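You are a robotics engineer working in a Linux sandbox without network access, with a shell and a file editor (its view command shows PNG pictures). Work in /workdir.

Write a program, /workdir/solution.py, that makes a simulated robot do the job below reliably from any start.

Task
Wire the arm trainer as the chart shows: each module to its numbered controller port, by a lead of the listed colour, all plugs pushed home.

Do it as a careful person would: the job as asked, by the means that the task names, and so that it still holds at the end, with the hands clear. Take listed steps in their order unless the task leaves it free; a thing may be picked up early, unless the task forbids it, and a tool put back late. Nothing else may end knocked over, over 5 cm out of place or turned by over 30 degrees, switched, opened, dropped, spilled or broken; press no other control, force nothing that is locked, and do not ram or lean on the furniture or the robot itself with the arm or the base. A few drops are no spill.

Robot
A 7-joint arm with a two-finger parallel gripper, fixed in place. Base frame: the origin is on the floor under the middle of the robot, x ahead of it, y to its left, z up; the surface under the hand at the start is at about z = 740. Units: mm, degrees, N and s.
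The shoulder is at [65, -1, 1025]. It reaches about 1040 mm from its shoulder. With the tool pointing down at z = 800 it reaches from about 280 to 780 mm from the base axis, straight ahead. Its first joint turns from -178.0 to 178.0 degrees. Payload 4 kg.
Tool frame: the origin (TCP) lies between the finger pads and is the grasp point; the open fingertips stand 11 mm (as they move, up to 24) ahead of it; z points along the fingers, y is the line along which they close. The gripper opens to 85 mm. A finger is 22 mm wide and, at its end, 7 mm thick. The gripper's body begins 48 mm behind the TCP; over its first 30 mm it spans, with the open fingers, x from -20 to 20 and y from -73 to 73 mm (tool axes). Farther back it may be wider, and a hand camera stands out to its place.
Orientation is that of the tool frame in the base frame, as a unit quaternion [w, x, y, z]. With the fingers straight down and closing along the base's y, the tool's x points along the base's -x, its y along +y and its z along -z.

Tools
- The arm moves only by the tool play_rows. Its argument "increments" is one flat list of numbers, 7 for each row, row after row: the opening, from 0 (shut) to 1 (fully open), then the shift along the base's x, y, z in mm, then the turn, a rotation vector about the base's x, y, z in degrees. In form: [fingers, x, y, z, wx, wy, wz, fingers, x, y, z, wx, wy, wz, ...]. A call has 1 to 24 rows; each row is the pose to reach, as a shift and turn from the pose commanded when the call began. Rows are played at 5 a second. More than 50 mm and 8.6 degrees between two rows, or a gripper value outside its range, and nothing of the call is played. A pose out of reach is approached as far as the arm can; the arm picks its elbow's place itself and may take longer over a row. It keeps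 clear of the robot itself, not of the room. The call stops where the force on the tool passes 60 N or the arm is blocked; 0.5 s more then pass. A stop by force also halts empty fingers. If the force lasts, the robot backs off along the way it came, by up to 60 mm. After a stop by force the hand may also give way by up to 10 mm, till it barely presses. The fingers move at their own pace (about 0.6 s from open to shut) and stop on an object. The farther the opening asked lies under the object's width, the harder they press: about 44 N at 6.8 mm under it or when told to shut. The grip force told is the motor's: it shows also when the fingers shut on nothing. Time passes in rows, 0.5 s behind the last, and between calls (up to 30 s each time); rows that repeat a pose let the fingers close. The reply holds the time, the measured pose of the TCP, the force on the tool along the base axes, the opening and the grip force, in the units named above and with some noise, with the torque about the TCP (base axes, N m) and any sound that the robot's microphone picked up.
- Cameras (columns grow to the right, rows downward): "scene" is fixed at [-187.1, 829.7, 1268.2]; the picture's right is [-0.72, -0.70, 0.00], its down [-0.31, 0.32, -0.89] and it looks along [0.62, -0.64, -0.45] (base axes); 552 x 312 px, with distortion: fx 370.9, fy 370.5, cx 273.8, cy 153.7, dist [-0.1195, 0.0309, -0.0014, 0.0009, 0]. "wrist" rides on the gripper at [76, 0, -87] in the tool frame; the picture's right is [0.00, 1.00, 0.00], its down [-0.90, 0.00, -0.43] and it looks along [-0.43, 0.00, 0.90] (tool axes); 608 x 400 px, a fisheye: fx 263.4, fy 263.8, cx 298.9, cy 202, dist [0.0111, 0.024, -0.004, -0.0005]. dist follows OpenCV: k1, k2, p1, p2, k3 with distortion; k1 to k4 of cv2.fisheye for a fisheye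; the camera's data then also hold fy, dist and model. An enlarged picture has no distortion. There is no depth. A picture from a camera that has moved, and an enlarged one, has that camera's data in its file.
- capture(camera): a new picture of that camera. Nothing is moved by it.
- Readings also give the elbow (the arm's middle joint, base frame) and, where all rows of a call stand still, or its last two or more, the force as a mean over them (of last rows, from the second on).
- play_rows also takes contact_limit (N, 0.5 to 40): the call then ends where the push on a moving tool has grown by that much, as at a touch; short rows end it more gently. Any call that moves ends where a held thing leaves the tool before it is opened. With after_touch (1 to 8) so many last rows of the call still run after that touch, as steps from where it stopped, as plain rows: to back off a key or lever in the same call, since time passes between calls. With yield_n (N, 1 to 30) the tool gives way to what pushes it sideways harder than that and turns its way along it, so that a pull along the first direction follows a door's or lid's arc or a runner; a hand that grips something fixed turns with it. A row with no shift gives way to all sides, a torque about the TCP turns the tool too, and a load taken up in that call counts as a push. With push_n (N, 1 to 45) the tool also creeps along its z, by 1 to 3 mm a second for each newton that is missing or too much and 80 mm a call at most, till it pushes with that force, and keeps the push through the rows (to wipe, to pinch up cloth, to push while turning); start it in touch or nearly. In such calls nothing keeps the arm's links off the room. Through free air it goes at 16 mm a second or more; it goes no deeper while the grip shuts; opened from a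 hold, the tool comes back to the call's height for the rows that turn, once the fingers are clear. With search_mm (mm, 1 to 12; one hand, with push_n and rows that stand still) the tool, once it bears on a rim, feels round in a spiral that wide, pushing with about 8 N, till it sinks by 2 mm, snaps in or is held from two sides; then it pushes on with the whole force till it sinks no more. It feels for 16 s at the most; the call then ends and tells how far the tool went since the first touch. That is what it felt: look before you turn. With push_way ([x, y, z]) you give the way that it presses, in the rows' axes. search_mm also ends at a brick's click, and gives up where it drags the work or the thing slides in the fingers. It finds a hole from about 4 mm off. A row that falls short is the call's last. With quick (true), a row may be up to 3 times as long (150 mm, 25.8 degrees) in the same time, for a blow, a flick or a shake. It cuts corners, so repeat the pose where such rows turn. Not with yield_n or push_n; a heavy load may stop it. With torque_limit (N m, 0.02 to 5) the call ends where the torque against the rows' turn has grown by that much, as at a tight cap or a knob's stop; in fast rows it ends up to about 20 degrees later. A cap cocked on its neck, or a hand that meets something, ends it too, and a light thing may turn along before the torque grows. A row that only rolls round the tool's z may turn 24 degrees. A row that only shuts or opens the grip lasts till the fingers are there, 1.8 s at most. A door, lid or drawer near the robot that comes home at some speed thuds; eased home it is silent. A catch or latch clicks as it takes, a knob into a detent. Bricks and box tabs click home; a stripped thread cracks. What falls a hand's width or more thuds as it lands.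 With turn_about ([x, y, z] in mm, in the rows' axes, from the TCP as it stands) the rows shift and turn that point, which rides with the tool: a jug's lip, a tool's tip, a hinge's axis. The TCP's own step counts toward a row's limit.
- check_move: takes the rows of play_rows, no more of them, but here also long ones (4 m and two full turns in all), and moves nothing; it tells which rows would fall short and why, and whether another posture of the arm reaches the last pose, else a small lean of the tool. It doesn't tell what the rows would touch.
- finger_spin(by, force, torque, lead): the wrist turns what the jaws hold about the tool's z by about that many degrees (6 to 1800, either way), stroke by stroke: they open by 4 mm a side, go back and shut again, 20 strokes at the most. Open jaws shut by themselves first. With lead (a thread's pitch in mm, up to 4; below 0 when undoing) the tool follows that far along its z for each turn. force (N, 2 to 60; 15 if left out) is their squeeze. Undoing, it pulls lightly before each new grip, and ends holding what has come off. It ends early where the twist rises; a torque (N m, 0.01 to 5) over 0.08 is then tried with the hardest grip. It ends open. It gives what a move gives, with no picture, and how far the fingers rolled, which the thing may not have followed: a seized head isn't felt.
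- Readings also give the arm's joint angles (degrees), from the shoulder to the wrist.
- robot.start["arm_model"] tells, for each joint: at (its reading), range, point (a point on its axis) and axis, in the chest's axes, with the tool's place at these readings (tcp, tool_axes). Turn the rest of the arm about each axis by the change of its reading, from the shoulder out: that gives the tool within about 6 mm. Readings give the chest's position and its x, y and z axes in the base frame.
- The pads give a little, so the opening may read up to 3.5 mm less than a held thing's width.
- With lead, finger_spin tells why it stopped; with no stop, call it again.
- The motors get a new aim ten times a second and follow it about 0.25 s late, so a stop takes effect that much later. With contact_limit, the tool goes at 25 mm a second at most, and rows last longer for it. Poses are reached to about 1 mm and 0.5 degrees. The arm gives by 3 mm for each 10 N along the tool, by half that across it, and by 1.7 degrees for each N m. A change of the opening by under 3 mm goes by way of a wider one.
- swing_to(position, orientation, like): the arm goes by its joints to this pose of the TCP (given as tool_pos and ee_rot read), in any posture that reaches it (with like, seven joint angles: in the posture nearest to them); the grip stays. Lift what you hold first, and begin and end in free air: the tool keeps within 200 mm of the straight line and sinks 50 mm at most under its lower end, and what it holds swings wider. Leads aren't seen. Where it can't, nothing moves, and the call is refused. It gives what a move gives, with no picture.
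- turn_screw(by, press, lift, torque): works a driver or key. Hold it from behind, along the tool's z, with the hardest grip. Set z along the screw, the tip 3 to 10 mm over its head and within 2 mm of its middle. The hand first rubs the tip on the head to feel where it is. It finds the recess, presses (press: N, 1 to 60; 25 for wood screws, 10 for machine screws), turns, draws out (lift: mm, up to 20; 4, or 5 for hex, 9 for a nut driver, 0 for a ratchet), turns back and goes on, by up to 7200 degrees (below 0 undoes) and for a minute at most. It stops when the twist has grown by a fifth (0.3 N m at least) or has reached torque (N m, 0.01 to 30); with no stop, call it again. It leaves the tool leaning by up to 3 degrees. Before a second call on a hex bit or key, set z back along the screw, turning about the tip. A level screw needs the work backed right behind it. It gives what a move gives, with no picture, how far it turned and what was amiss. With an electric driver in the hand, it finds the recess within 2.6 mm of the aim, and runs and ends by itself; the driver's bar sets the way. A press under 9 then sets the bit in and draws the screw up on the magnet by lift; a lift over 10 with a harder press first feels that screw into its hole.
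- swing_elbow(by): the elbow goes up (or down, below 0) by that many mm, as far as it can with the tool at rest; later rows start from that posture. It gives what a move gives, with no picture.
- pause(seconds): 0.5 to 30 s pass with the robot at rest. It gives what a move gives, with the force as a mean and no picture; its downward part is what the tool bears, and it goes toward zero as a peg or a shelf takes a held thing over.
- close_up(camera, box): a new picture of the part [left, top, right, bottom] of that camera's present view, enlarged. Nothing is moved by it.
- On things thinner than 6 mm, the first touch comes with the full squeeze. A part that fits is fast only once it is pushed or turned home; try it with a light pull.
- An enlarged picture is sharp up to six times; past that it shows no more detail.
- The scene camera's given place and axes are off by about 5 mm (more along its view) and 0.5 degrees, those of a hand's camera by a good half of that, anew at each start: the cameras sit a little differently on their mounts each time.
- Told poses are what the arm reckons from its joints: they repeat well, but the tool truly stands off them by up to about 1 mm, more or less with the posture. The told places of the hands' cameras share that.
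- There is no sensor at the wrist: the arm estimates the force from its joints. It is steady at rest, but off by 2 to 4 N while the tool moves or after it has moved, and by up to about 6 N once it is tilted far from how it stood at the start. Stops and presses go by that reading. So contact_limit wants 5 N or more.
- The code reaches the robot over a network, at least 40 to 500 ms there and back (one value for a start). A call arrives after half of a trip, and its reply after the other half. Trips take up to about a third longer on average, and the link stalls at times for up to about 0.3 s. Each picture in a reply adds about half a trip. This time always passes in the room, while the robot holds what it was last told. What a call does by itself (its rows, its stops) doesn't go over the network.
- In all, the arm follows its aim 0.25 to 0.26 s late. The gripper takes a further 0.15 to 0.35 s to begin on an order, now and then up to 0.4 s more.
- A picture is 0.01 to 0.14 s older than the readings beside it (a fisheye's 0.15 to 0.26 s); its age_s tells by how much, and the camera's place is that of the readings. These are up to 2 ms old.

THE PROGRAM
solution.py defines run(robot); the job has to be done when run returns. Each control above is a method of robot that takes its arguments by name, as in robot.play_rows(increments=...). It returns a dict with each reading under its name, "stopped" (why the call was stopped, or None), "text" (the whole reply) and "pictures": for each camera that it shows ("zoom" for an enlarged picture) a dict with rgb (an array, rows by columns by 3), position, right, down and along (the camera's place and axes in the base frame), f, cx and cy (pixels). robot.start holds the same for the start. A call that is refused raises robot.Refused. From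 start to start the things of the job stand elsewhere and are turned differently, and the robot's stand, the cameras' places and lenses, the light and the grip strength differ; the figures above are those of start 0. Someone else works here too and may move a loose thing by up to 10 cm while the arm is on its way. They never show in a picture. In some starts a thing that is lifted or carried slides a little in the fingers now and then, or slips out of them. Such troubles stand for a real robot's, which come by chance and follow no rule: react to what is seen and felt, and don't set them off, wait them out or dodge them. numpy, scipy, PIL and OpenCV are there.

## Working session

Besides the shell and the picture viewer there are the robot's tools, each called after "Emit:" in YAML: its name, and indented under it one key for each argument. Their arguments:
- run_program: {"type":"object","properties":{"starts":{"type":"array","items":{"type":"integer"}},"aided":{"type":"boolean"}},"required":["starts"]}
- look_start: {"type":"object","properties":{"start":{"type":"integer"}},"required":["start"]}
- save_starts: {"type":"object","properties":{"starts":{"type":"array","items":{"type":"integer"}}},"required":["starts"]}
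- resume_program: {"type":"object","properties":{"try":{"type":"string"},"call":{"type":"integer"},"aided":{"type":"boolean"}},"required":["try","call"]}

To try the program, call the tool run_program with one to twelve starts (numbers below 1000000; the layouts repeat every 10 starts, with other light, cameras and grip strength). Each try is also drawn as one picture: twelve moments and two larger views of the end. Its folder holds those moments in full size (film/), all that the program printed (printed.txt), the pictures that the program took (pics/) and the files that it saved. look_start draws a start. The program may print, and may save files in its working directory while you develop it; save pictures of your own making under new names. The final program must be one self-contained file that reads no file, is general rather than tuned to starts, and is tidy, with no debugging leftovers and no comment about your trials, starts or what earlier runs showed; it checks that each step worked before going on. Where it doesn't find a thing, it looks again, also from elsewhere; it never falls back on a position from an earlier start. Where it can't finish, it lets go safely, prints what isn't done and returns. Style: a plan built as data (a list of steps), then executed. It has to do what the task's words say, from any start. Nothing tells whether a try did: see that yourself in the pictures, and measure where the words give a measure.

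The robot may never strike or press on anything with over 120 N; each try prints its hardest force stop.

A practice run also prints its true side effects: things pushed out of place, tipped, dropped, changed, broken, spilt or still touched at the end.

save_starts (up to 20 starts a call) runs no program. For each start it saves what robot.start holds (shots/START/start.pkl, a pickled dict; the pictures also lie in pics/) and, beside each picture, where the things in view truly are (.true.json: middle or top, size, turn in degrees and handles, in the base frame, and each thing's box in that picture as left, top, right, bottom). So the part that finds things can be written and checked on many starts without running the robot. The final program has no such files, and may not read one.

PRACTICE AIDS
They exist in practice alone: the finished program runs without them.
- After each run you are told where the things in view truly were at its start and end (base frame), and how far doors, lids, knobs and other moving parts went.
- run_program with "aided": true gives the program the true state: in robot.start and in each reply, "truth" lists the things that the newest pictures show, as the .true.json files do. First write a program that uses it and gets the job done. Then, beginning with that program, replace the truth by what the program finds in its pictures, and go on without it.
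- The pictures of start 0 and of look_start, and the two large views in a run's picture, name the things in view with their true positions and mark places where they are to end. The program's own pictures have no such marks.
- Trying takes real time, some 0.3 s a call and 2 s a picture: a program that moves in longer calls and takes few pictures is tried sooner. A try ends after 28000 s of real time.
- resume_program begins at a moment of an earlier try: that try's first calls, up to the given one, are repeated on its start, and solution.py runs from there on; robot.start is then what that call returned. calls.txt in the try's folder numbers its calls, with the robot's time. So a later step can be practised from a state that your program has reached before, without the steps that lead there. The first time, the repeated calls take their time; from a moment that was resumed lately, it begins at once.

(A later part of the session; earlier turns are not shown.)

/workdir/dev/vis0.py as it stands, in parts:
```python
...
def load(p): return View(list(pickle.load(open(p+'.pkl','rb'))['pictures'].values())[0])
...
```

View /workdir/v/a.png

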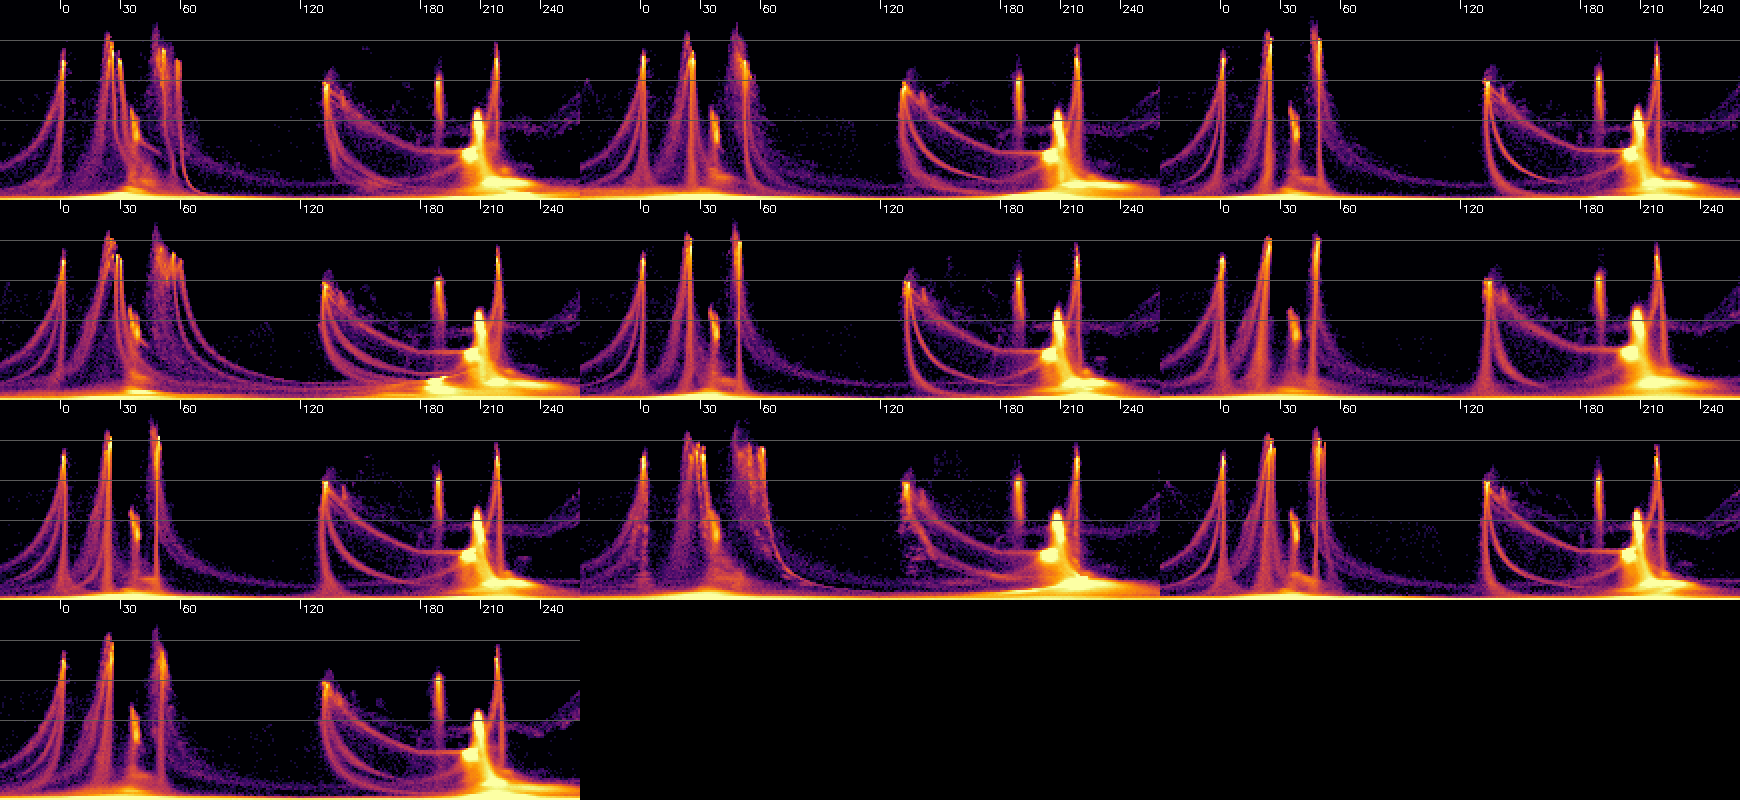

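```bash
cd /workdir; ls; ls dev runs; wc -l dev/*.py; cat dev/vis0.py dev/base2.py
```

```text
dev
pics
runs
shots
solution.py
start0
v
dev:
base.py
base2.py
e1.py
e2.py
e3.py
e4.py
e5.py
m1.py
m2.py
m3.py
m4.py
m5.py
m6.py
psheet.py
sheet.py
vis0.py

runs:
002_start1
003_start0
004_start0
005_start0
005_start1
005_start2
005_start3
005_start4
005_start5
005_start6
005_start7
005_start8
005_start9
006_start0
007_start0
   48 dev/base.py
   42 dev/base2.py
   20 dev/e1.py
   26 dev/e2.py
   37 dev/e3.py
   38 dev/e4.py
   31 dev/e5.py
   34 dev/m1.py
   18 dev/m2.py
   12 dev/m3.py
   48 dev/m4.py
   13 dev/m5.py
   20 dev/m6.py
    9 dev/psheet.py
    9 dev/sheet.py
   36 dev/vis0.py
  441 total
import numpy as np, cv2, pickle
from scipy.spatial.transform import Rotation as Rot
from scipy.optimize import least_squares
class View:
    def __init__(s,d):
        s.rgb=d['rgb']; s.c=np.array(d['position'],float)
        M=np.column_stack([d['right'],d['down'],d['along']]); U,_,V=np.linalg.svd(M); s.R=U@V
        s.f=np.array([d['f'],d.get('fy',d['f'])]); s.pp=np.array([d['cx'],d['cy']]); s.model=d.get('model'); s.k=d.get('dist')
    def project(s,P):
        X=(np.asarray(P,float)-s.c)@s.R
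        if s.model=='fisheye':
            r=np.hypot(X[...,0],X[...,1])+1e-9; t=np.arctan2(r,X[...,2]); t2=t*t; k=s.k
            xy=X[...,:2]*(t*(1+t2*(k[0]+t2*(k[1]+t2*(k[2]+t2*k[3]))))/r)[...,None]
        else:
            xy=X[...,:2]/X[...,2:]
            if s.model=='radial':
                k1,k2,p1,p2,k3=s.k; x,y=xy[...,0],xy[...,1]; r2=x*x+y*y; g=1+r2*(k1+r2*(k2+r2*k3))
                xy=np.stack([x*g+2*p1*x*y+p2*(r2+2*x*x),y*g+p1*(r2+2*y*y)+2*p2*x*y],-1)
        return xy*s.f+s.pp
    def ray(s,px):
        xy=(np.asarray(px,float)-s.pp)/s.f
        d=np.concatenate([xy,np.ones_like(xy[...,:1])],-1)@s.R.T
        return d/np.linalg.norm(d,axis=-1,keepdims=True)
    def onz(s,px,z):
        d=s.ray(px); return s.c+d*((z-s.c[2])/d[...,2])[...,None]
def load(p): return View(list(pickle.load(open(p+'.pkl','rb'))['pictures'].values())[0])
def tri(obs):
    A=np.zeros((3,3));b=np.zeros(3)
    for v,px in obs:
        d=v.ray(px); M=np.eye(3)-np.outer(d,d); A+=M;b+=M@v.c
    return np.linalg.solve(A,b)
def rectify(v,O,u,w,ur,wr,s):
    U,W=np.meshgrid(np.arange(ur[0],ur[1],s),np.arange(wr[1],wr[0],-s))
    px=v.project(O+U[...,None]*u+W[...,None]*w).astype(np.float32)
    return cv2.remap(v.rgb,px[...,0],px[...,1],cv2.INTER_LINEAR)
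def hd(a): return np.array([np.cos(np.radians(a)),np.sin(np.radians(a)),0.])
import time, pickle
import numpy as np, cv2
from scipy.spatial.transform import Rotation as Rot
def unit(v):
    v=np.asarray(v,float); return v/np.linalg.norm(v)
def q2R(q): return Rot.from_quat([q[1],q[2],q[3],q[0]]).as_matrix()
def hd(a): return np.array([np.cos(np.radians(a)),np.sin(np.radians(a)),0.])
UP=np.array([0,0,1.])
def ori(psi,lean):
    # camera side toward psi; lean>0: fingers point toward psi
    return Rot.from_euler('ZYX',[psi,-lean,180],degrees=True).as_matrix()
LOG=open('log.txt','w')
def log(*a): print(*a,file=LOG,flush=True)
class Arm:
    def __init__(s,robot):
        s.r=robot; s.last=robot.start; s.sync(); s.g=min(1,s.last['opening']/85); s.psi=180.; s.lean=0.
    def call(s,name,**k):
        t0=time.time(); r=getattr(s.r,name)(**k)
        t=' | '.join(l for l in r['text'].split('\n') if not l.startswith(('chest','ee_rot','elbow','joints allow','torque')))
        if name not in('capture','close_up'): log(f"[{name} {time.time()-t0:.1f}s]",t)
        if 'tool_pos' in r: s.last=r; s.sync()
        return r
    def sync(s):
        s.p=np.array(s.last['tool_pos']); s.R=q2R(s.last['ee_rot'])
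    def go(s,p=None,psi=None,lean=None,g=None,step=45,hold=0,**k):
        p=s.p if p is None else np.asarray(p,float); psi=s.psi if psi is None else psi; lean=s.lean if lean is None else lean; g=s.g if g is None else g
        n=int(max(1,np.ceil(np.linalg.norm(p-s.p)/step),np.ceil(np.hypot(psi-s.psi,lean-s.lean)/8)))
        P=[(s.p+(p-s.p)*i/n,ori(s.psi+(psi-s.psi)*i/n,s.lean+(lean-s.lean)*i/n)) for i in range(1,n+1)]; P+=P[-1:]*hold
        s.g=g; s.psi=psi; s.lean=lean
        for i in range(0,len(P),24):
            rows=[[g,*(q-s.p),*Rot.from_matrix(R@s.R.T).as_rotvec(degrees=True)] for q,R in P[i:i+24]]
            r=s.call('play_rows',increments=[float(x) for x in np.ravel(rows)],**k)
            if r['stopped']: break
        return r
    def rel(s,d,n=1,g=None,hold=0,**k):
        s.g=s.g if g is None else g
        rows=[[s.g,*(np.array(d)*min(i,n)/n),0,0,0] for i in range(1,n+1+hold)]
        return s.call('play_rows',increments=[float(x) for x in np.ravel(rows)],**k)
    def shot(s,name,cam='wrist',box=None):
        r=s.call('capture',camera=cam) if box is None else s.call('close_up',camera=cam,box=[int(b) for b in box])
        pickle.dump(r,open(name+'.pkl','wb')); log('shot',name)
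        return r
```

```bash
cd /workdir; cat dev/e3.py dev/m4.py dev/e4.py dev/sheet.py dev/psheet.py
```

```text
def find_mat(pics):
    acc=0
    for d in pics:
        v=View(d); im=v.rgb.astype(np.float32)
        g=im.reshape(-1,3); lum=g.min(1); sel=(lum>np.percentile(lum,55))&(g.max(1)<250)
        wb=np.median(g[sel]/g[sel].mean(1,keepdims=True),0)
        im=cv2.GaussianBlur(im/wb,(0,0),1.0)
        b=(im[...,2]-im[...,0])/(im.max(2)+15)
        v.rgb=((b>0.13)&(im[...,2]>im[...,1]*1.03)&(im.max(2)>35)).astype(np.float32)
        acc=np.maximum(acc,rectify(v,np.array([0,0,755.]),hd(0),hd(90),(-1200,1200),(-1200,1200),10))
    best=(-1e9,)
    yy,xx=np.mgrid[-55:56,-55:56]*10.
    for a in range(0,180,2):
        u=xx*np.cos(np.radians(a))-yy*np.sin(np.radians(a)); w=xx*np.sin(np.radians(a))+yy*np.cos(np.radians(a))
        k=((abs(u)<450)&(abs(w)<190))*1.5-((abs(u)<490)&(abs(w)<230))*0.5
        m=cv2.filter2D(acc,-1,k.astype(np.float32),borderType=cv2.BORDER_CONSTANT); y,x=np.unravel_index(m.argmax(),m.shape)
        best=max(best,(m.max(),a,-1200+x*10.,1200-y*10.))
    _,a,x,y=best; C=np.array([x,y,780.])
    if hd(a+90)@C<0: a-=180
    return C,a
def run(robot):
    a=Arm(robot)
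    C,ang=find_mat(robot.start['pictures'].values()); print(C,ang)
    u=hd(ang); v=hd(ang+90)
    pickle.dump((C,ang),open('C.pkl','wb'))
    def zoom(name,P,half,base):
        px=base.project(P); a.shot(name,box=[max(0,px[0]-half),max(0,px[1]-half),min(608,px[0]+half),min(400,px[1]+half)])
    p,R=lookpose(C-v*70,-UP,400,v); a.go(p,R,hold=2)
    b=View(a.shot('v0')['pictures']['wrist'])
    zoom('v0a',C-u*110,105,b); zoom('v0b',C+u*110,105,b); zoom('v0l',C-u*340-UP*30,115,b); zoom('v0r',C+u*340-UP*30,115,b)
    p,R=lookpose(C+v*40,-UP+0.35*v,400,v); a.go(p,R,hold=2)
    b=View(a.shot('v1')['pictures']['wrist']); zoom('v1c',C+v*370+UP*80+u*70,110,b); zoom('v1a',C+v*60-u*100,90,b); zoom('v1b',C+v*60+u*100,90,b)
    for n,s in (('v2',1),('v3',-1)):
        x=hd(ang+90+s*75)
        p,R=lookpose(C-x*50,-UP+0.3*v,330,x); a.go(p,R,hold=2)
        b=View(a.shot(n)['pictures']['wrist']); zoom(n+'a',C+x*60,110,b)
    a.shot('fing',box=[150,200,450,400])
import sys; sys.path.insert(0,'dev')
from vis0 import *
s_=0.4
r=np.hypot(*np.mgrid[-25:26,-25:26])*s_
T=(((r>4.4)&(r<7.6))*1.0+((r>2.2)&(r<3.0))*0.8).astype(np.float32); T=cv2.GaussianBlur(T,(0,0),0.8)
def rings(v,C,u,w):
    im=rectify(v,C,u,w,(-260,260),(-200,200),s_).astype(np.float32).min(2)
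    m=cv2.matchTemplate(im,T,cv2.TM_CCOEFF_NORMED)
    pk=(m==cv2.dilate(m,np.ones((15,15))))&(m>0.75); pk[[0,-1]]=0; pk[:,[0,-1]]=0
    for y,x in zip(*np.nonzero(pk)):
        dx=0.5*(m[y,x-1]-m[y,x+1])/(m[y,x-1]-2*m[y,x]+m[y,x+1]); dy=0.5*(m[y-1,x]-m[y+1,x])/(m[y-1,x]-2*m[y,x]+m[y+1,x])
        P=C+u*(-260+(x+dx+25)*s_)+w*(200-(y+dy+25)*s_)
        yield P,v.project(P),m[y,x]
for s in range(10):
    d=f'runs/005_start{s}/'
    C,ang=pickle.load(open(d+'C.pkl','rb'))
    V={n:load(d+n) for n in ['v0a','v0b','v1a','v1b','v2a','v3a']}
    groups=[]
    for n,v in V.items():
        for o in rings(v,C,hd(ang),hd(ang+90)):
            for g in groups:
                if np.linalg.norm(g[0][1]-o[0])<14: g.append((n,*o));break
            else: groups.append([(n,*o)])
    ng=len(groups)
    idx=np.array([i for i,g in enumerate(groups) for o in g]); O=[o for g in groups for o in g]
    Rs=np.array([V[o[0]].R for o in O]); cs=np.array([V[o[0]].c for o in O]); xy=np.array([(o[2]-V[o[0]].pp)/V[o[0]].f for o in O])
    def res(x):
        P=np.column_stack([x[7:].reshape(-1,2),np.full(ng,x[6])])[idx]
        X=(np.einsum('ni,nij->nj',P-cs,Rs)-x[:3])@Rot.from_rotvec(x[3:6],degrees=True).as_matrix()
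        return np.concatenate([((X[:,:2]/X[:,2:]-xy)*X[:,2:]).ravel()/0.3,x[:3]/3,x[3:6]/0.4])
    x0=np.concatenate([np.zeros(6),[780],np.ravel([g[0][1][:2] for g in groups])])
    o=least_squares(res,x0,loss='soft_l1'); x=o.x
    sd=np.sqrt(np.diag(np.linalg.inv(o.jac.T@o.jac)))[:7]
    # predicted vs. seen finger symmetry column
    f=load(d+'fing'); g=f.rgb.astype(float).max(2)
    Rc=Rot.from_rotvec(x[3:6],degrees=True).as_matrix()
    X=(np.array([0,0.9024*(76-11)*1+0,0])*0+np.array([0,-0.9024*(11-76)-0.4309*(11+87),-0.4309*(11-76)+0.9024*(11+87)])-x[:3])@Rc
    px=X[:2]/X[2]*f.f+f.pp
    row=int(px[1]+6); dark=g[row]<np.percentile(g[row],50)*1.0
    P=x[7:].reshape(-1,2); dd=np.linalg.norm(P[:,None]-P[None],axis=2)
    print(s,ng,len(O),'dt',x[:3].round(1),'dr',x[3:6].round(2),'z',x[6].round(1),'rms',(np.std(o.fun[:-6])*0.3).round(2),'pitch',dd[(dd>36)&(dd<40)].mean().round(2),'sd',sd.round(2) if s==0 else '')
    im=f.rgb.copy()
    for y in (-42.6,42.6):
      for xx,zz in ((11,11),(-11,11),(11,-26.5)):
        X=(np.array([y,-0.9024*(xx-76)-0.4309*(zz+87),-0.4309*(xx-76)+0.9024*(zz+87)])-x[:3])@Rc
        px=X[:2]/X[2]*f.f+f.pp; cv2.circle(im,(int(round(px[0])),int(round(px[1]))),1,(255,0,0),-1)
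    cv2.imwrite(f'v/f{s}.png',im[40:260,:,::-1])
    pickle.dump(x,open(d+'cal.pkl','wb'))
def run(robot):
    a=Arm(robot)
    ang=-46.1; u=hd(ang); v=hd(ang+90); O=np.array([OX,OY,750.])
    B=lambda x,y,z: O+u*x+v*y+UP*z
    th=30
    a.go([200,370,1000],psi=ang,g=0.3)
    P=np.array([230,347,756.]); pin=u
    R=ori(ang,90-th); z=R[:,2]
    tip=P-pin*1; tip[2]=750+11*np.cos(np.radians(th))+1
    a.go(tip-z*22+UP*80,lean=90-th)
    a.go(tip-z*22+UP*15); a.go(tip-z*22,step=5,contact_limit=6)
    a.rel([0,0,0],g=0,hold=1); a.shot('held',box=[240,170,360,290])
    pin_t=a.R.T@(P+24*pin-a.p); log('pin tip in tool',pin_t, a.R.T@pin)
    a.go(a.p+UP*200,step=30); a.go(B(-330,-140,400),lean=0,step=30,hold=2)
    sc=[150,0,450,300]
    a.shot('h1',cam='scene',box=sc); a.call('pause',seconds=0.5); a.shot('h2',cam='scene',box=sc)
    a.go(B(-340,-140,320),step=10,hold=1); a.shot('h3',cam='scene',box=sc)
    a.go(B(-300,-140,280),step=10,hold=1); a.shot('h4',cam='scene',box=sc)
    a.go(B(-200,-120,160),step=20,hold=1); a.shot('h5',cam='scene',box=sc)
    a.go(B(-140,-110,120),psi=ang-30,lean=-th,step=20,hold=1); a.shot('h6',cam='scene',box=sc)
    S=B(-135,-107,29.3); R=ori(a.psi,-th)
    def at(d): return S+np.array(d)-R@pin_t
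    a.go(at([0,0,8]),step=20,hold=1); a.go(at([0,0,8]),hold=1);a.shot('i1',box=[240,130,360,250]); a.shot('i1s',cam='scene',box=[230,160,310,240])
    for off in (3,2,1,0):
        a.go(at(R[:,1]*off+UP*3),hold=1); log('offset',off,'tip',a.p+a.R@pin_t-S)
        r=a.rel([0,0,-14],n=14,contact_limit=6); log('  tip',a.p+a.R@pin_t-S)
        a.shot(f'o{off}',box=[240,130,360,250])
        if off: a.go(a.p+UP*12,step=5)
    for i in range(8):
        a.rel([0,0,-2],hold=1); log('  tip',a.p+a.R@pin_t-S)
        if a.last['force'][2]>25: break
    a.shot('home',box=[240,130,360,250]); a.shot('homes',cam='scene',box=[230,160,310,240])
    for i in range(7):
        a.rel([0,0,2],hold=1); log('  tip',a.p+a.R@pin_t-S)
        if a.last['force'][2]<-5: break
    a.rel([0,0,0],hold=2,push_n=20,push_way=[0,0,-1],search_mm=4); log('  tip',a.p+a.R@pin_t-S)
    a.rel([0,0,0],g=0.28,hold=1); a.shot('open',box=[240,130,360,250])
    a.rel(-a.R[:,2]*60,n=3); a.rel(UP*100,n=3); a.shot('end',cam='scene',box=[170,130,330,312]); a.shot('endw')
import sys,cv2,numpy as np
out=sys.argv[1]; n=int(sys.argv[2]); W=int(sys.argv[3])
ims=[cv2.imread(f) for f in sys.argv[4:]]
ims=[cv2.resize(i,(W,int(i.shape[0]*W/i.shape[1])),interpolation=cv2.INTER_AREA if i.shape[1]>W else cv2.INTER_CUBIC) for i in ims]
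H=max(i.shape[0] for i in ims)
ims=[np.pad(i,((0,H-i.shape[0]),(0,0),(0,0))) for i in ims]
for i,f in zip(ims,sys.argv[4:]): cv2.putText(i,f.split('/')[-1][:-4],(3,12),0,0.45,(255,0,255),1)
while len(ims)%n: ims.append(np.zeros_like(ims[0]))
cv2.imwrite(out,np.vstack([np.hstack(ims[i:i+n]) for i in range(0,len(ims),n)]))
import sys,cv2,numpy as np,pickle
out=sys.argv[1]; n=int(sys.argv[2]); W=int(sys.argv[3]); d=sys.argv[4]
ims=[list(pickle.load(open(f'{d}/{f}.pkl','rb'))['pictures'].values())[0]['rgb'][...,::-1].copy() for f in sys.argv[5:]]
ims=[cv2.resize(i,(W,int(i.shape[0]*W/i.shape[1])),interpolation=cv2.INTER_AREA if i.shape[1]>W else cv2.INTER_CUBIC) for i in ims]
H=max(i.shape[0] for i in ims)
ims=[np.pad(i,((0,H-i.shape[0]),(0,0),(0,0))) for i in ims]
for i,f in zip(ims,sys.argv[5:]): cv2.putText(i,f,(3,12),0,0.45,(255,0,255),1)
while len(ims)%n: ims.append(np.zeros_like(ims[0]))
cv2.imwrite(out,np.vstack([np.hstack(ims[i:i+n]) for i in range(0,len(ims),n)]))
```

View /workdir/start0/pics/000_scene.png

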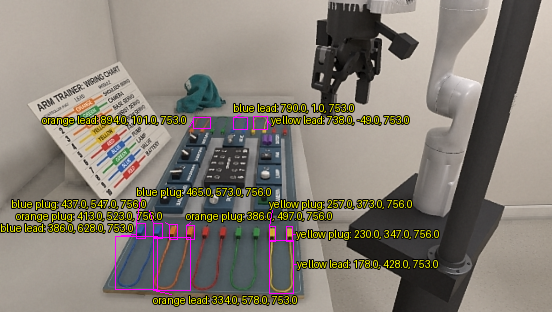

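```bash
cd /workdir; python dev/psheet.py v/a.png 3 608 runs/005_start0 v0 v0a v0b v0l v0r v1c; python dev/psheet.py v/b.png 4 450 runs/006_start0 held i1 o3 o0 home open end endw; ls runs/006_start0 runs/006_start0/pics | head -80
```

```text
runs/006_start0:
calls.txt
end.pkl
endw.pkl
film
film.png
h1.pkl
h2.pkl
h3.pkl
h4.pkl
h5.pkl
h6.pkl
held.pkl
home.pkl
homes.pkl
i1.pkl
i1s.pkl
log.txt
o0.pkl
o1.pkl
o2.pkl
o3.pkl
open.pkl
pics
printed.txt
solution.py

runs/006_start0/pics:
000_scene.json
000_scene.png
000_wrist.json
000_wrist.png
009_zoom.json
009_zoom.png
013_zoom.json
013_zoom.png
015_zoom.json
015_zoom.png
017_zoom.json
017_zoom.png
020_zoom.json
020_zoom.png
022_zoom.json
022_zoom.png
024_zoom.json
024_zoom.png
028_zoom.json
028_zoom.png
029_zoom.json
029_zoom.png
032_zoom.json
032_zoom.png
037_zoom.json
037_zoom.png
042_zoom.json
042_zoom.png
047_zoom.json
047_zoom.png
058_zoom.json
058_zoom.png
059_zoom.json
059_zoom.png
070_zoom.json
070_zoom.png
073_zoom.json
073_zoom.png
074_wrist.json
074_wrist.png
```

View /workdir/v/a.png

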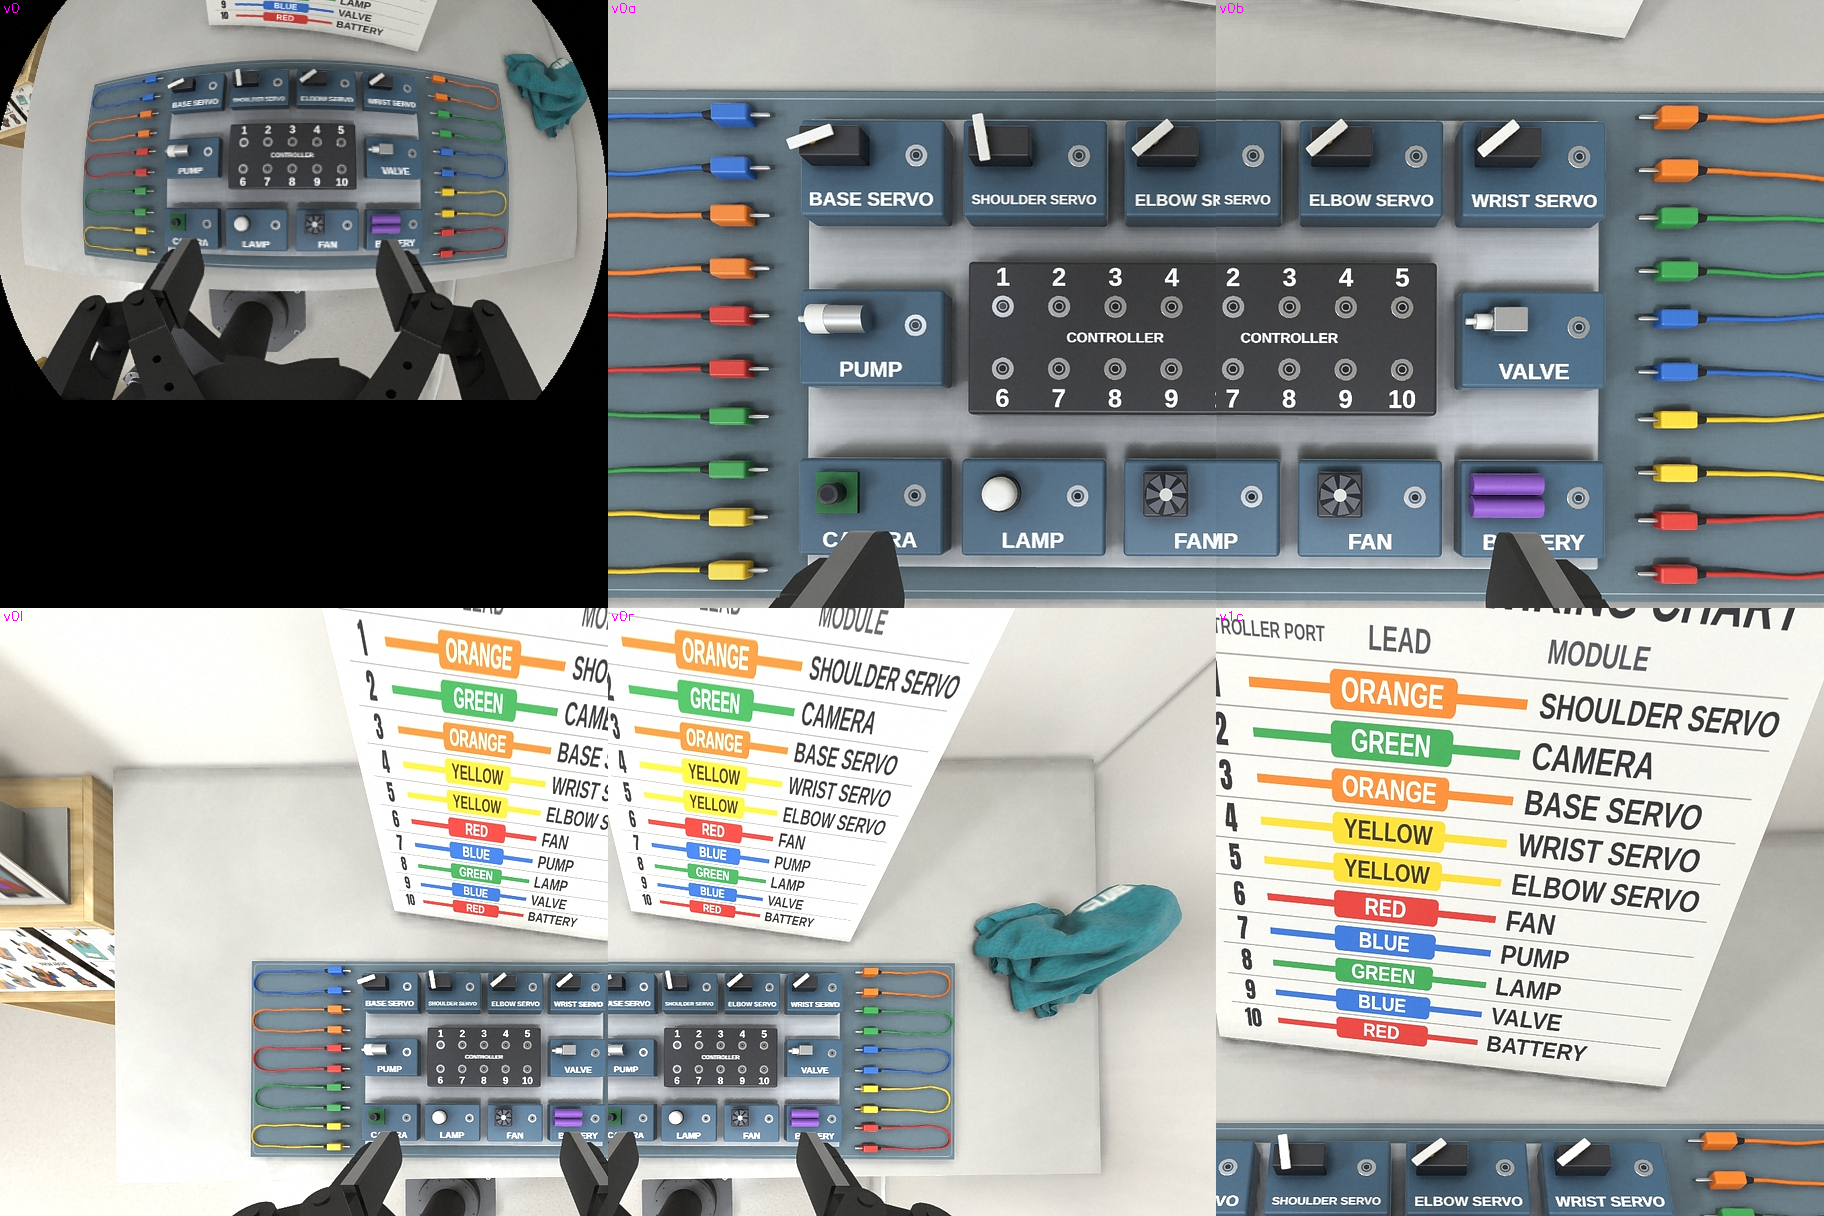

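View /workdir/v/b.png

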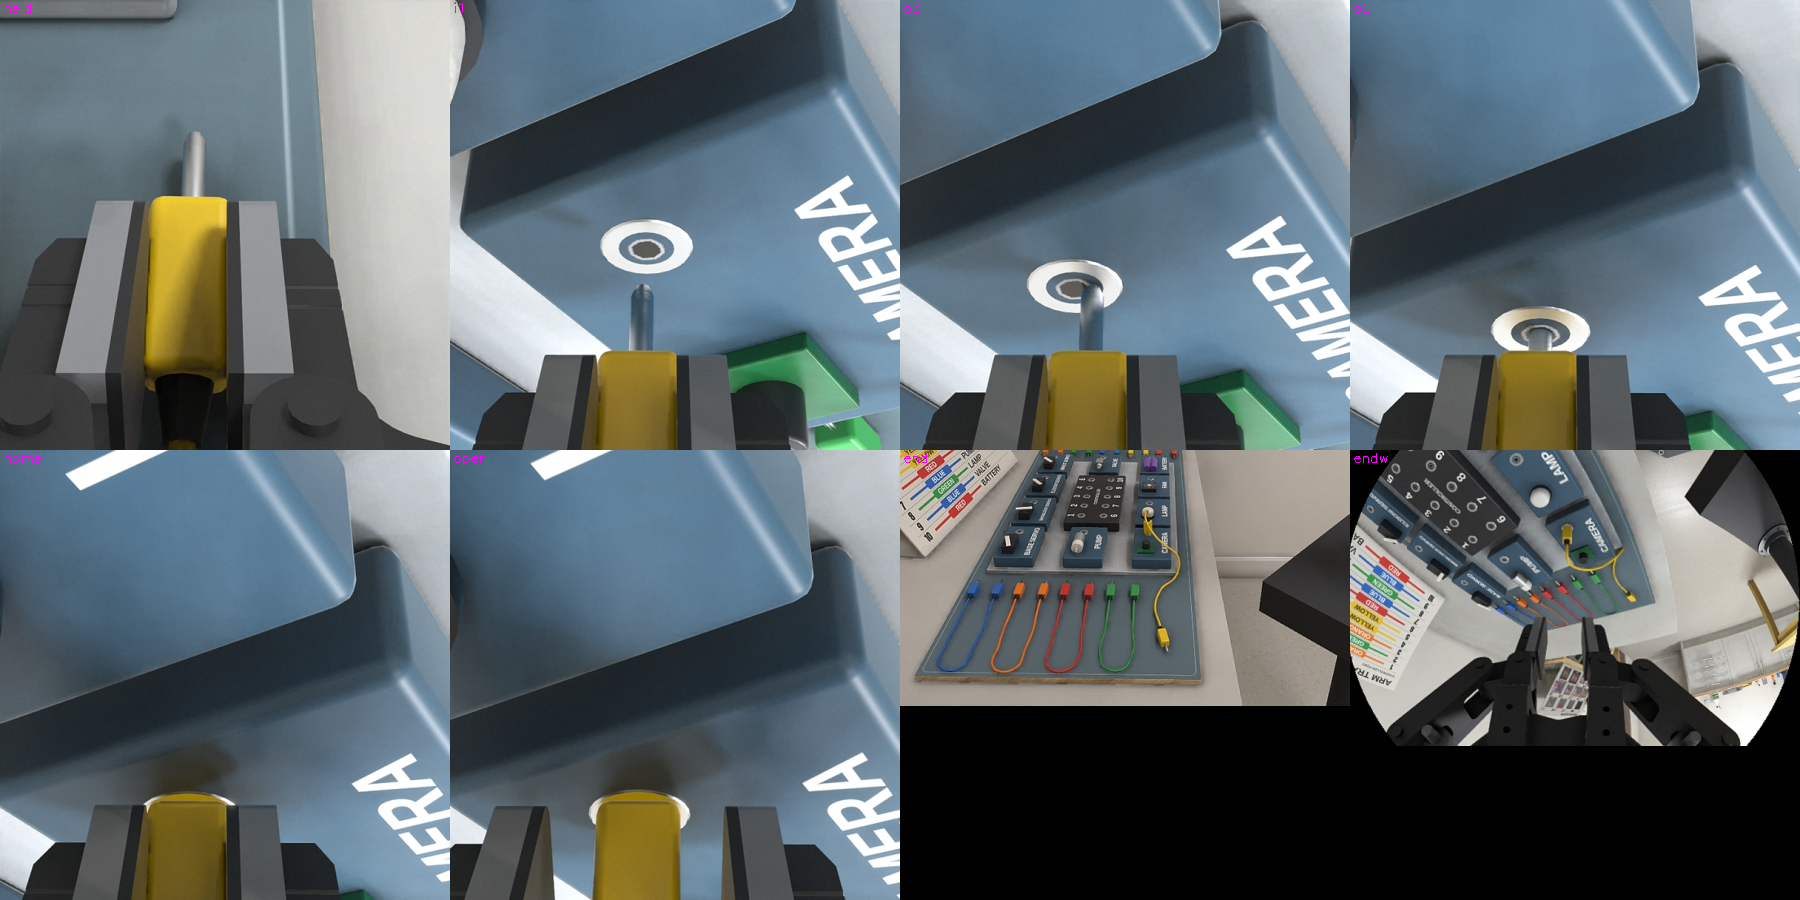

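```bash
cd /workdir; cat > /tmp/t.py <<'E'
import sys; sys.path.insert(0,'dev')
from vis0 import *
import re,json
d='runs/005_start0/'
L=[l for l in open(d+'calls.txt') if 'close_up' in l]
print(L[0][:200])
b=load(d+'v0')
def unfish(px):
    xy=(np.array(px,float)-b.pp)/b.f; r=np.linalg.norm(xy); t=r
    for _ in range(20): k=b.k; t=r/(1+t*t*(k[0]+t*t*(k[1]+t*t*(k[2]+t*t*k[3]))))
    return xy/r*np.tan(t)
for l,n in zip(L,['v0a','v0b','v0l','v0r','v1c','v1a']):
    box=[int(x) for x in re.findall(r'-?\d+',l.split('box')[1])[:4]]
    v=load(d+n); h,w=v.rgb.shape[:2]
    print(n,box,(w,h),v.f.round(1),'extent',(-v.pp/v.f).round(3),((np.array([w,h])-v.pp)/v.f).round(3))
    print('   corners',[unfish(p).round(2).tolist() for p in [(box[0],box[1]),(box[2],box[1]),(box[0],box[3]),(box[2],box[3])]])
s=pickle.load(open('shots/0/start.pkl','rb')); print(s.keys()); print(s['arm_model']); print({k:v for k,v in s['pictures']['wrist'].items() if k!='rgb'})
E
python /tmp/t.py; grep -n "contact\|snap\|stopp" runs/006_start0/log.txt | cut -c1-420 | head -8; tail -n 32 runs/006_start0/log.txt | cut -c1-260 | head -24
```

```text
3 5.2 s close_up

28:[play_rows 6.3s] t: 34.5 | tool_pos: [367.0, 272.0, 824.0] | force: [0.9, 1.7, 1.8] | opening: 12.0 | finger_force: 44.0 | joint angles: [23.4, 33.1, 5.3, 121.9, -59.8, 38.5, -42.8] | stopped in row 7: the force on the tool changed by as much as was asked; the commanded pose now lies on the row's line, as far along as the tool got
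34:[play_rows 9.0s] t: 40.1 | tool_pos: [369.6, 272.4, 815.7] | force: [1.7, -0.4, 1.0] | opening: 12.0 | finger_force: 43.6 | joint angles: [22.5, 34.6, 4.5, 121.6, -60.8, 38.1, -40.9] | stopped in row 14: the force on the tool changed by as much as was asked; the commanded pose now lies on the row's line, as far along as the tool got
40:[play_rows 7.1s] t: 45.6 | tool_pos: [369.5, 272.6, 815.8] | force: [2.8, -0.1, 0.7] | opening: 12.0 | finger_force: 43.7 | joint angles: [22.8, 34.6, 4.8, 121.4, -60.4, 38.1, -42.1] | stopped in row 14: the force on the tool changed by as much as was asked; the commanded pose now lies on the row's line, as far along as the tool got
46:[play_rows 10.8s] t: 51.3 | tool_pos: [369.6, 272.2, 815.5] | force: [2.1, 0.0, 2.0] | opening: 12.0 | finger_force: 43.7 | joint angles: [22.2, 34.6, 4.2, 121.9, -61.3, 37.6, -40.6] | stopped in row 14: the force on the tool changed by as much as was asked; the commanded pose now lies on the row's line, as far along as the tool got
57:[play_rows 2.5s] t: 56.2 | tool_pos: [369.5, 272.1, 809.9] | force: [1.3, -1.2, 11.0] | opening: 12.0 | finger_force: 43.8 | joint angles: [21.4, 35.6, 3.5, 122.0, -62.6, 37.2, -38.7] | heard: snap
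[play_rows 2.7s] t: 55.2 | tool_pos: [369.6, 272.2, 811.6] | force: [1.2, -0.5, 9.2] | opening: 12.0 | finger_force: 43.9 | joint angles: [21.5, 35.3, 3.7, 122.0, -62.2, 37.3, -39.2]
  tip [ -0.19225295  -0.03407202 -11.87026462]
[play_rows 2.5s] t: 56.2 | tool_pos: [369.5, 272.1, 809.9] | force: [1.3, -1.2, 11.0] | opening: 12.0 | finger_force: 43.8 | joint angles: [21.4, 35.6, 3.5, 122.0, -62.6, 37.2, -38.7] | heard: snap
  tip [ -0.37360626  -0.07004956 -13.54108701]
[play_rows 2.3s] t: 57.1 | tool_pos: [369.6, 272.0, 809.8] | force: [0.7, -2.0, 15.4] | opening: 12.0 | finger_force: 43.9 | joint angles: [21.1, 35.7, 3.4, 122.0, -62.7, 37.3, -38.4]
  tip [ -0.34545334  -0.09991009 -13.61026463]
[play_rows 1.9s] t: 58.1 | tool_pos: [369.7, 271.9, 809.8] | force: [0.1, -2.0, 19.7] | opening: 12.0 | finger_force: 43.8 | joint angles: [21.0, 35.8, 3.4, 121.9, -62.6, 37.5, -38.4]
  tip [ -0.25868747  -0.08022136 -13.56638716]
[play_rows 3.2s] t: 59.0 | tool_pos: [369.7, 271.9, 809.7] | force: [-0.5, -3.0, 24.0] | opening: 12.0 | finger_force: 43.6 | joint angles: [20.9, 35.9, 3.3, 121.9, -62.7, 37.6, -38.2]
  tip [ -0.3403024   -0.01642514 -13.63652336]
shot home
shot homes
[play_rows 2.5s] t: 60.2 | tool_pos: [369.7, 271.9, 809.8] | force: [0.0, -2.2, 19.6] | opening: 12.0 | finger_force: 43.6 | joint angles: [21.0, 35.8, 3.4, 121.8, -62.6, 37.5, -38.4]
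  tip [ -0.26851336  -0.08652129 -13.56782359]
[play_rows 2.4s] t: 61.1 | tool_pos: [369.7, 272.0, 809.8] | force: [0.6, -1.7, 15.0] | opening: 12.0 | finger_force: 44.0 | joint angles: [21.1, 35.8, 3.4, 121.8, -62.5, 37.5, -38.6]
  tip [ -0.31764008  -0.04870604 -13.58593103]
[play_rows 2.3s] t: 62.1 | tool_pos: [369.7, 272.1, 809.9] | force: [1.2, -0.8, 10.1] | opening: 12.0 | finger_force: 43.9 | joint angles: [21.3, 35.7, 3.5, 121.8, -62.3, 37.4, -38.9]
  tip [ -0.3047033   -0.08742539 -13.53633022]
[play_rows 2.6s] t: 63.0 | tool_pos: [369.7, 272.2, 809.9] | force: [1.8, 0.0, 5.6] | opening: 12.0 | finger_force: 43.9 | joint angles: [21.5, 35.6, 3.6, 121.8, -62.2, 37.3, -39.2]
  tip [ -0.29137743  -0.10734886 -13.5796807 ]
[play_rows 2.4s] t: 64.0 | tool_pos: [369.6, 272.3, 810.0] | force: [2.2, 0.5, 0.6] | opening: 12.0 | finger_force: 43.5 | joint angles: [21.8, 35.5, 3.7, 121.8, -62.0, 37.2, -39.6]
  tip [ -0.29675642  -0.19145907 -13.55165519]
[play_rows 3.1s] t: 65.0 | tool_pos: [369.6, 272.5, 810.1] | force: [2.6, 0.2, -5.3] | opening: 12.0 | finger_force: 43.6 | joint angles: [22.1, 35.4, 3.9, 121.8, -61.8, 37.1, -40.1]
  tip [ -0.27460352  -0.12435253 -13.49920073]Traceback (most recent call last):
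  File "/tmp/t.py", line 13, in <module>
    box=[int(x) for x in re.findall(r'-?\d+',l.split('box')[1])[:4]]
                                             ~~~~~~~~~~~~~~^^^
IndexError: list index out of range
```

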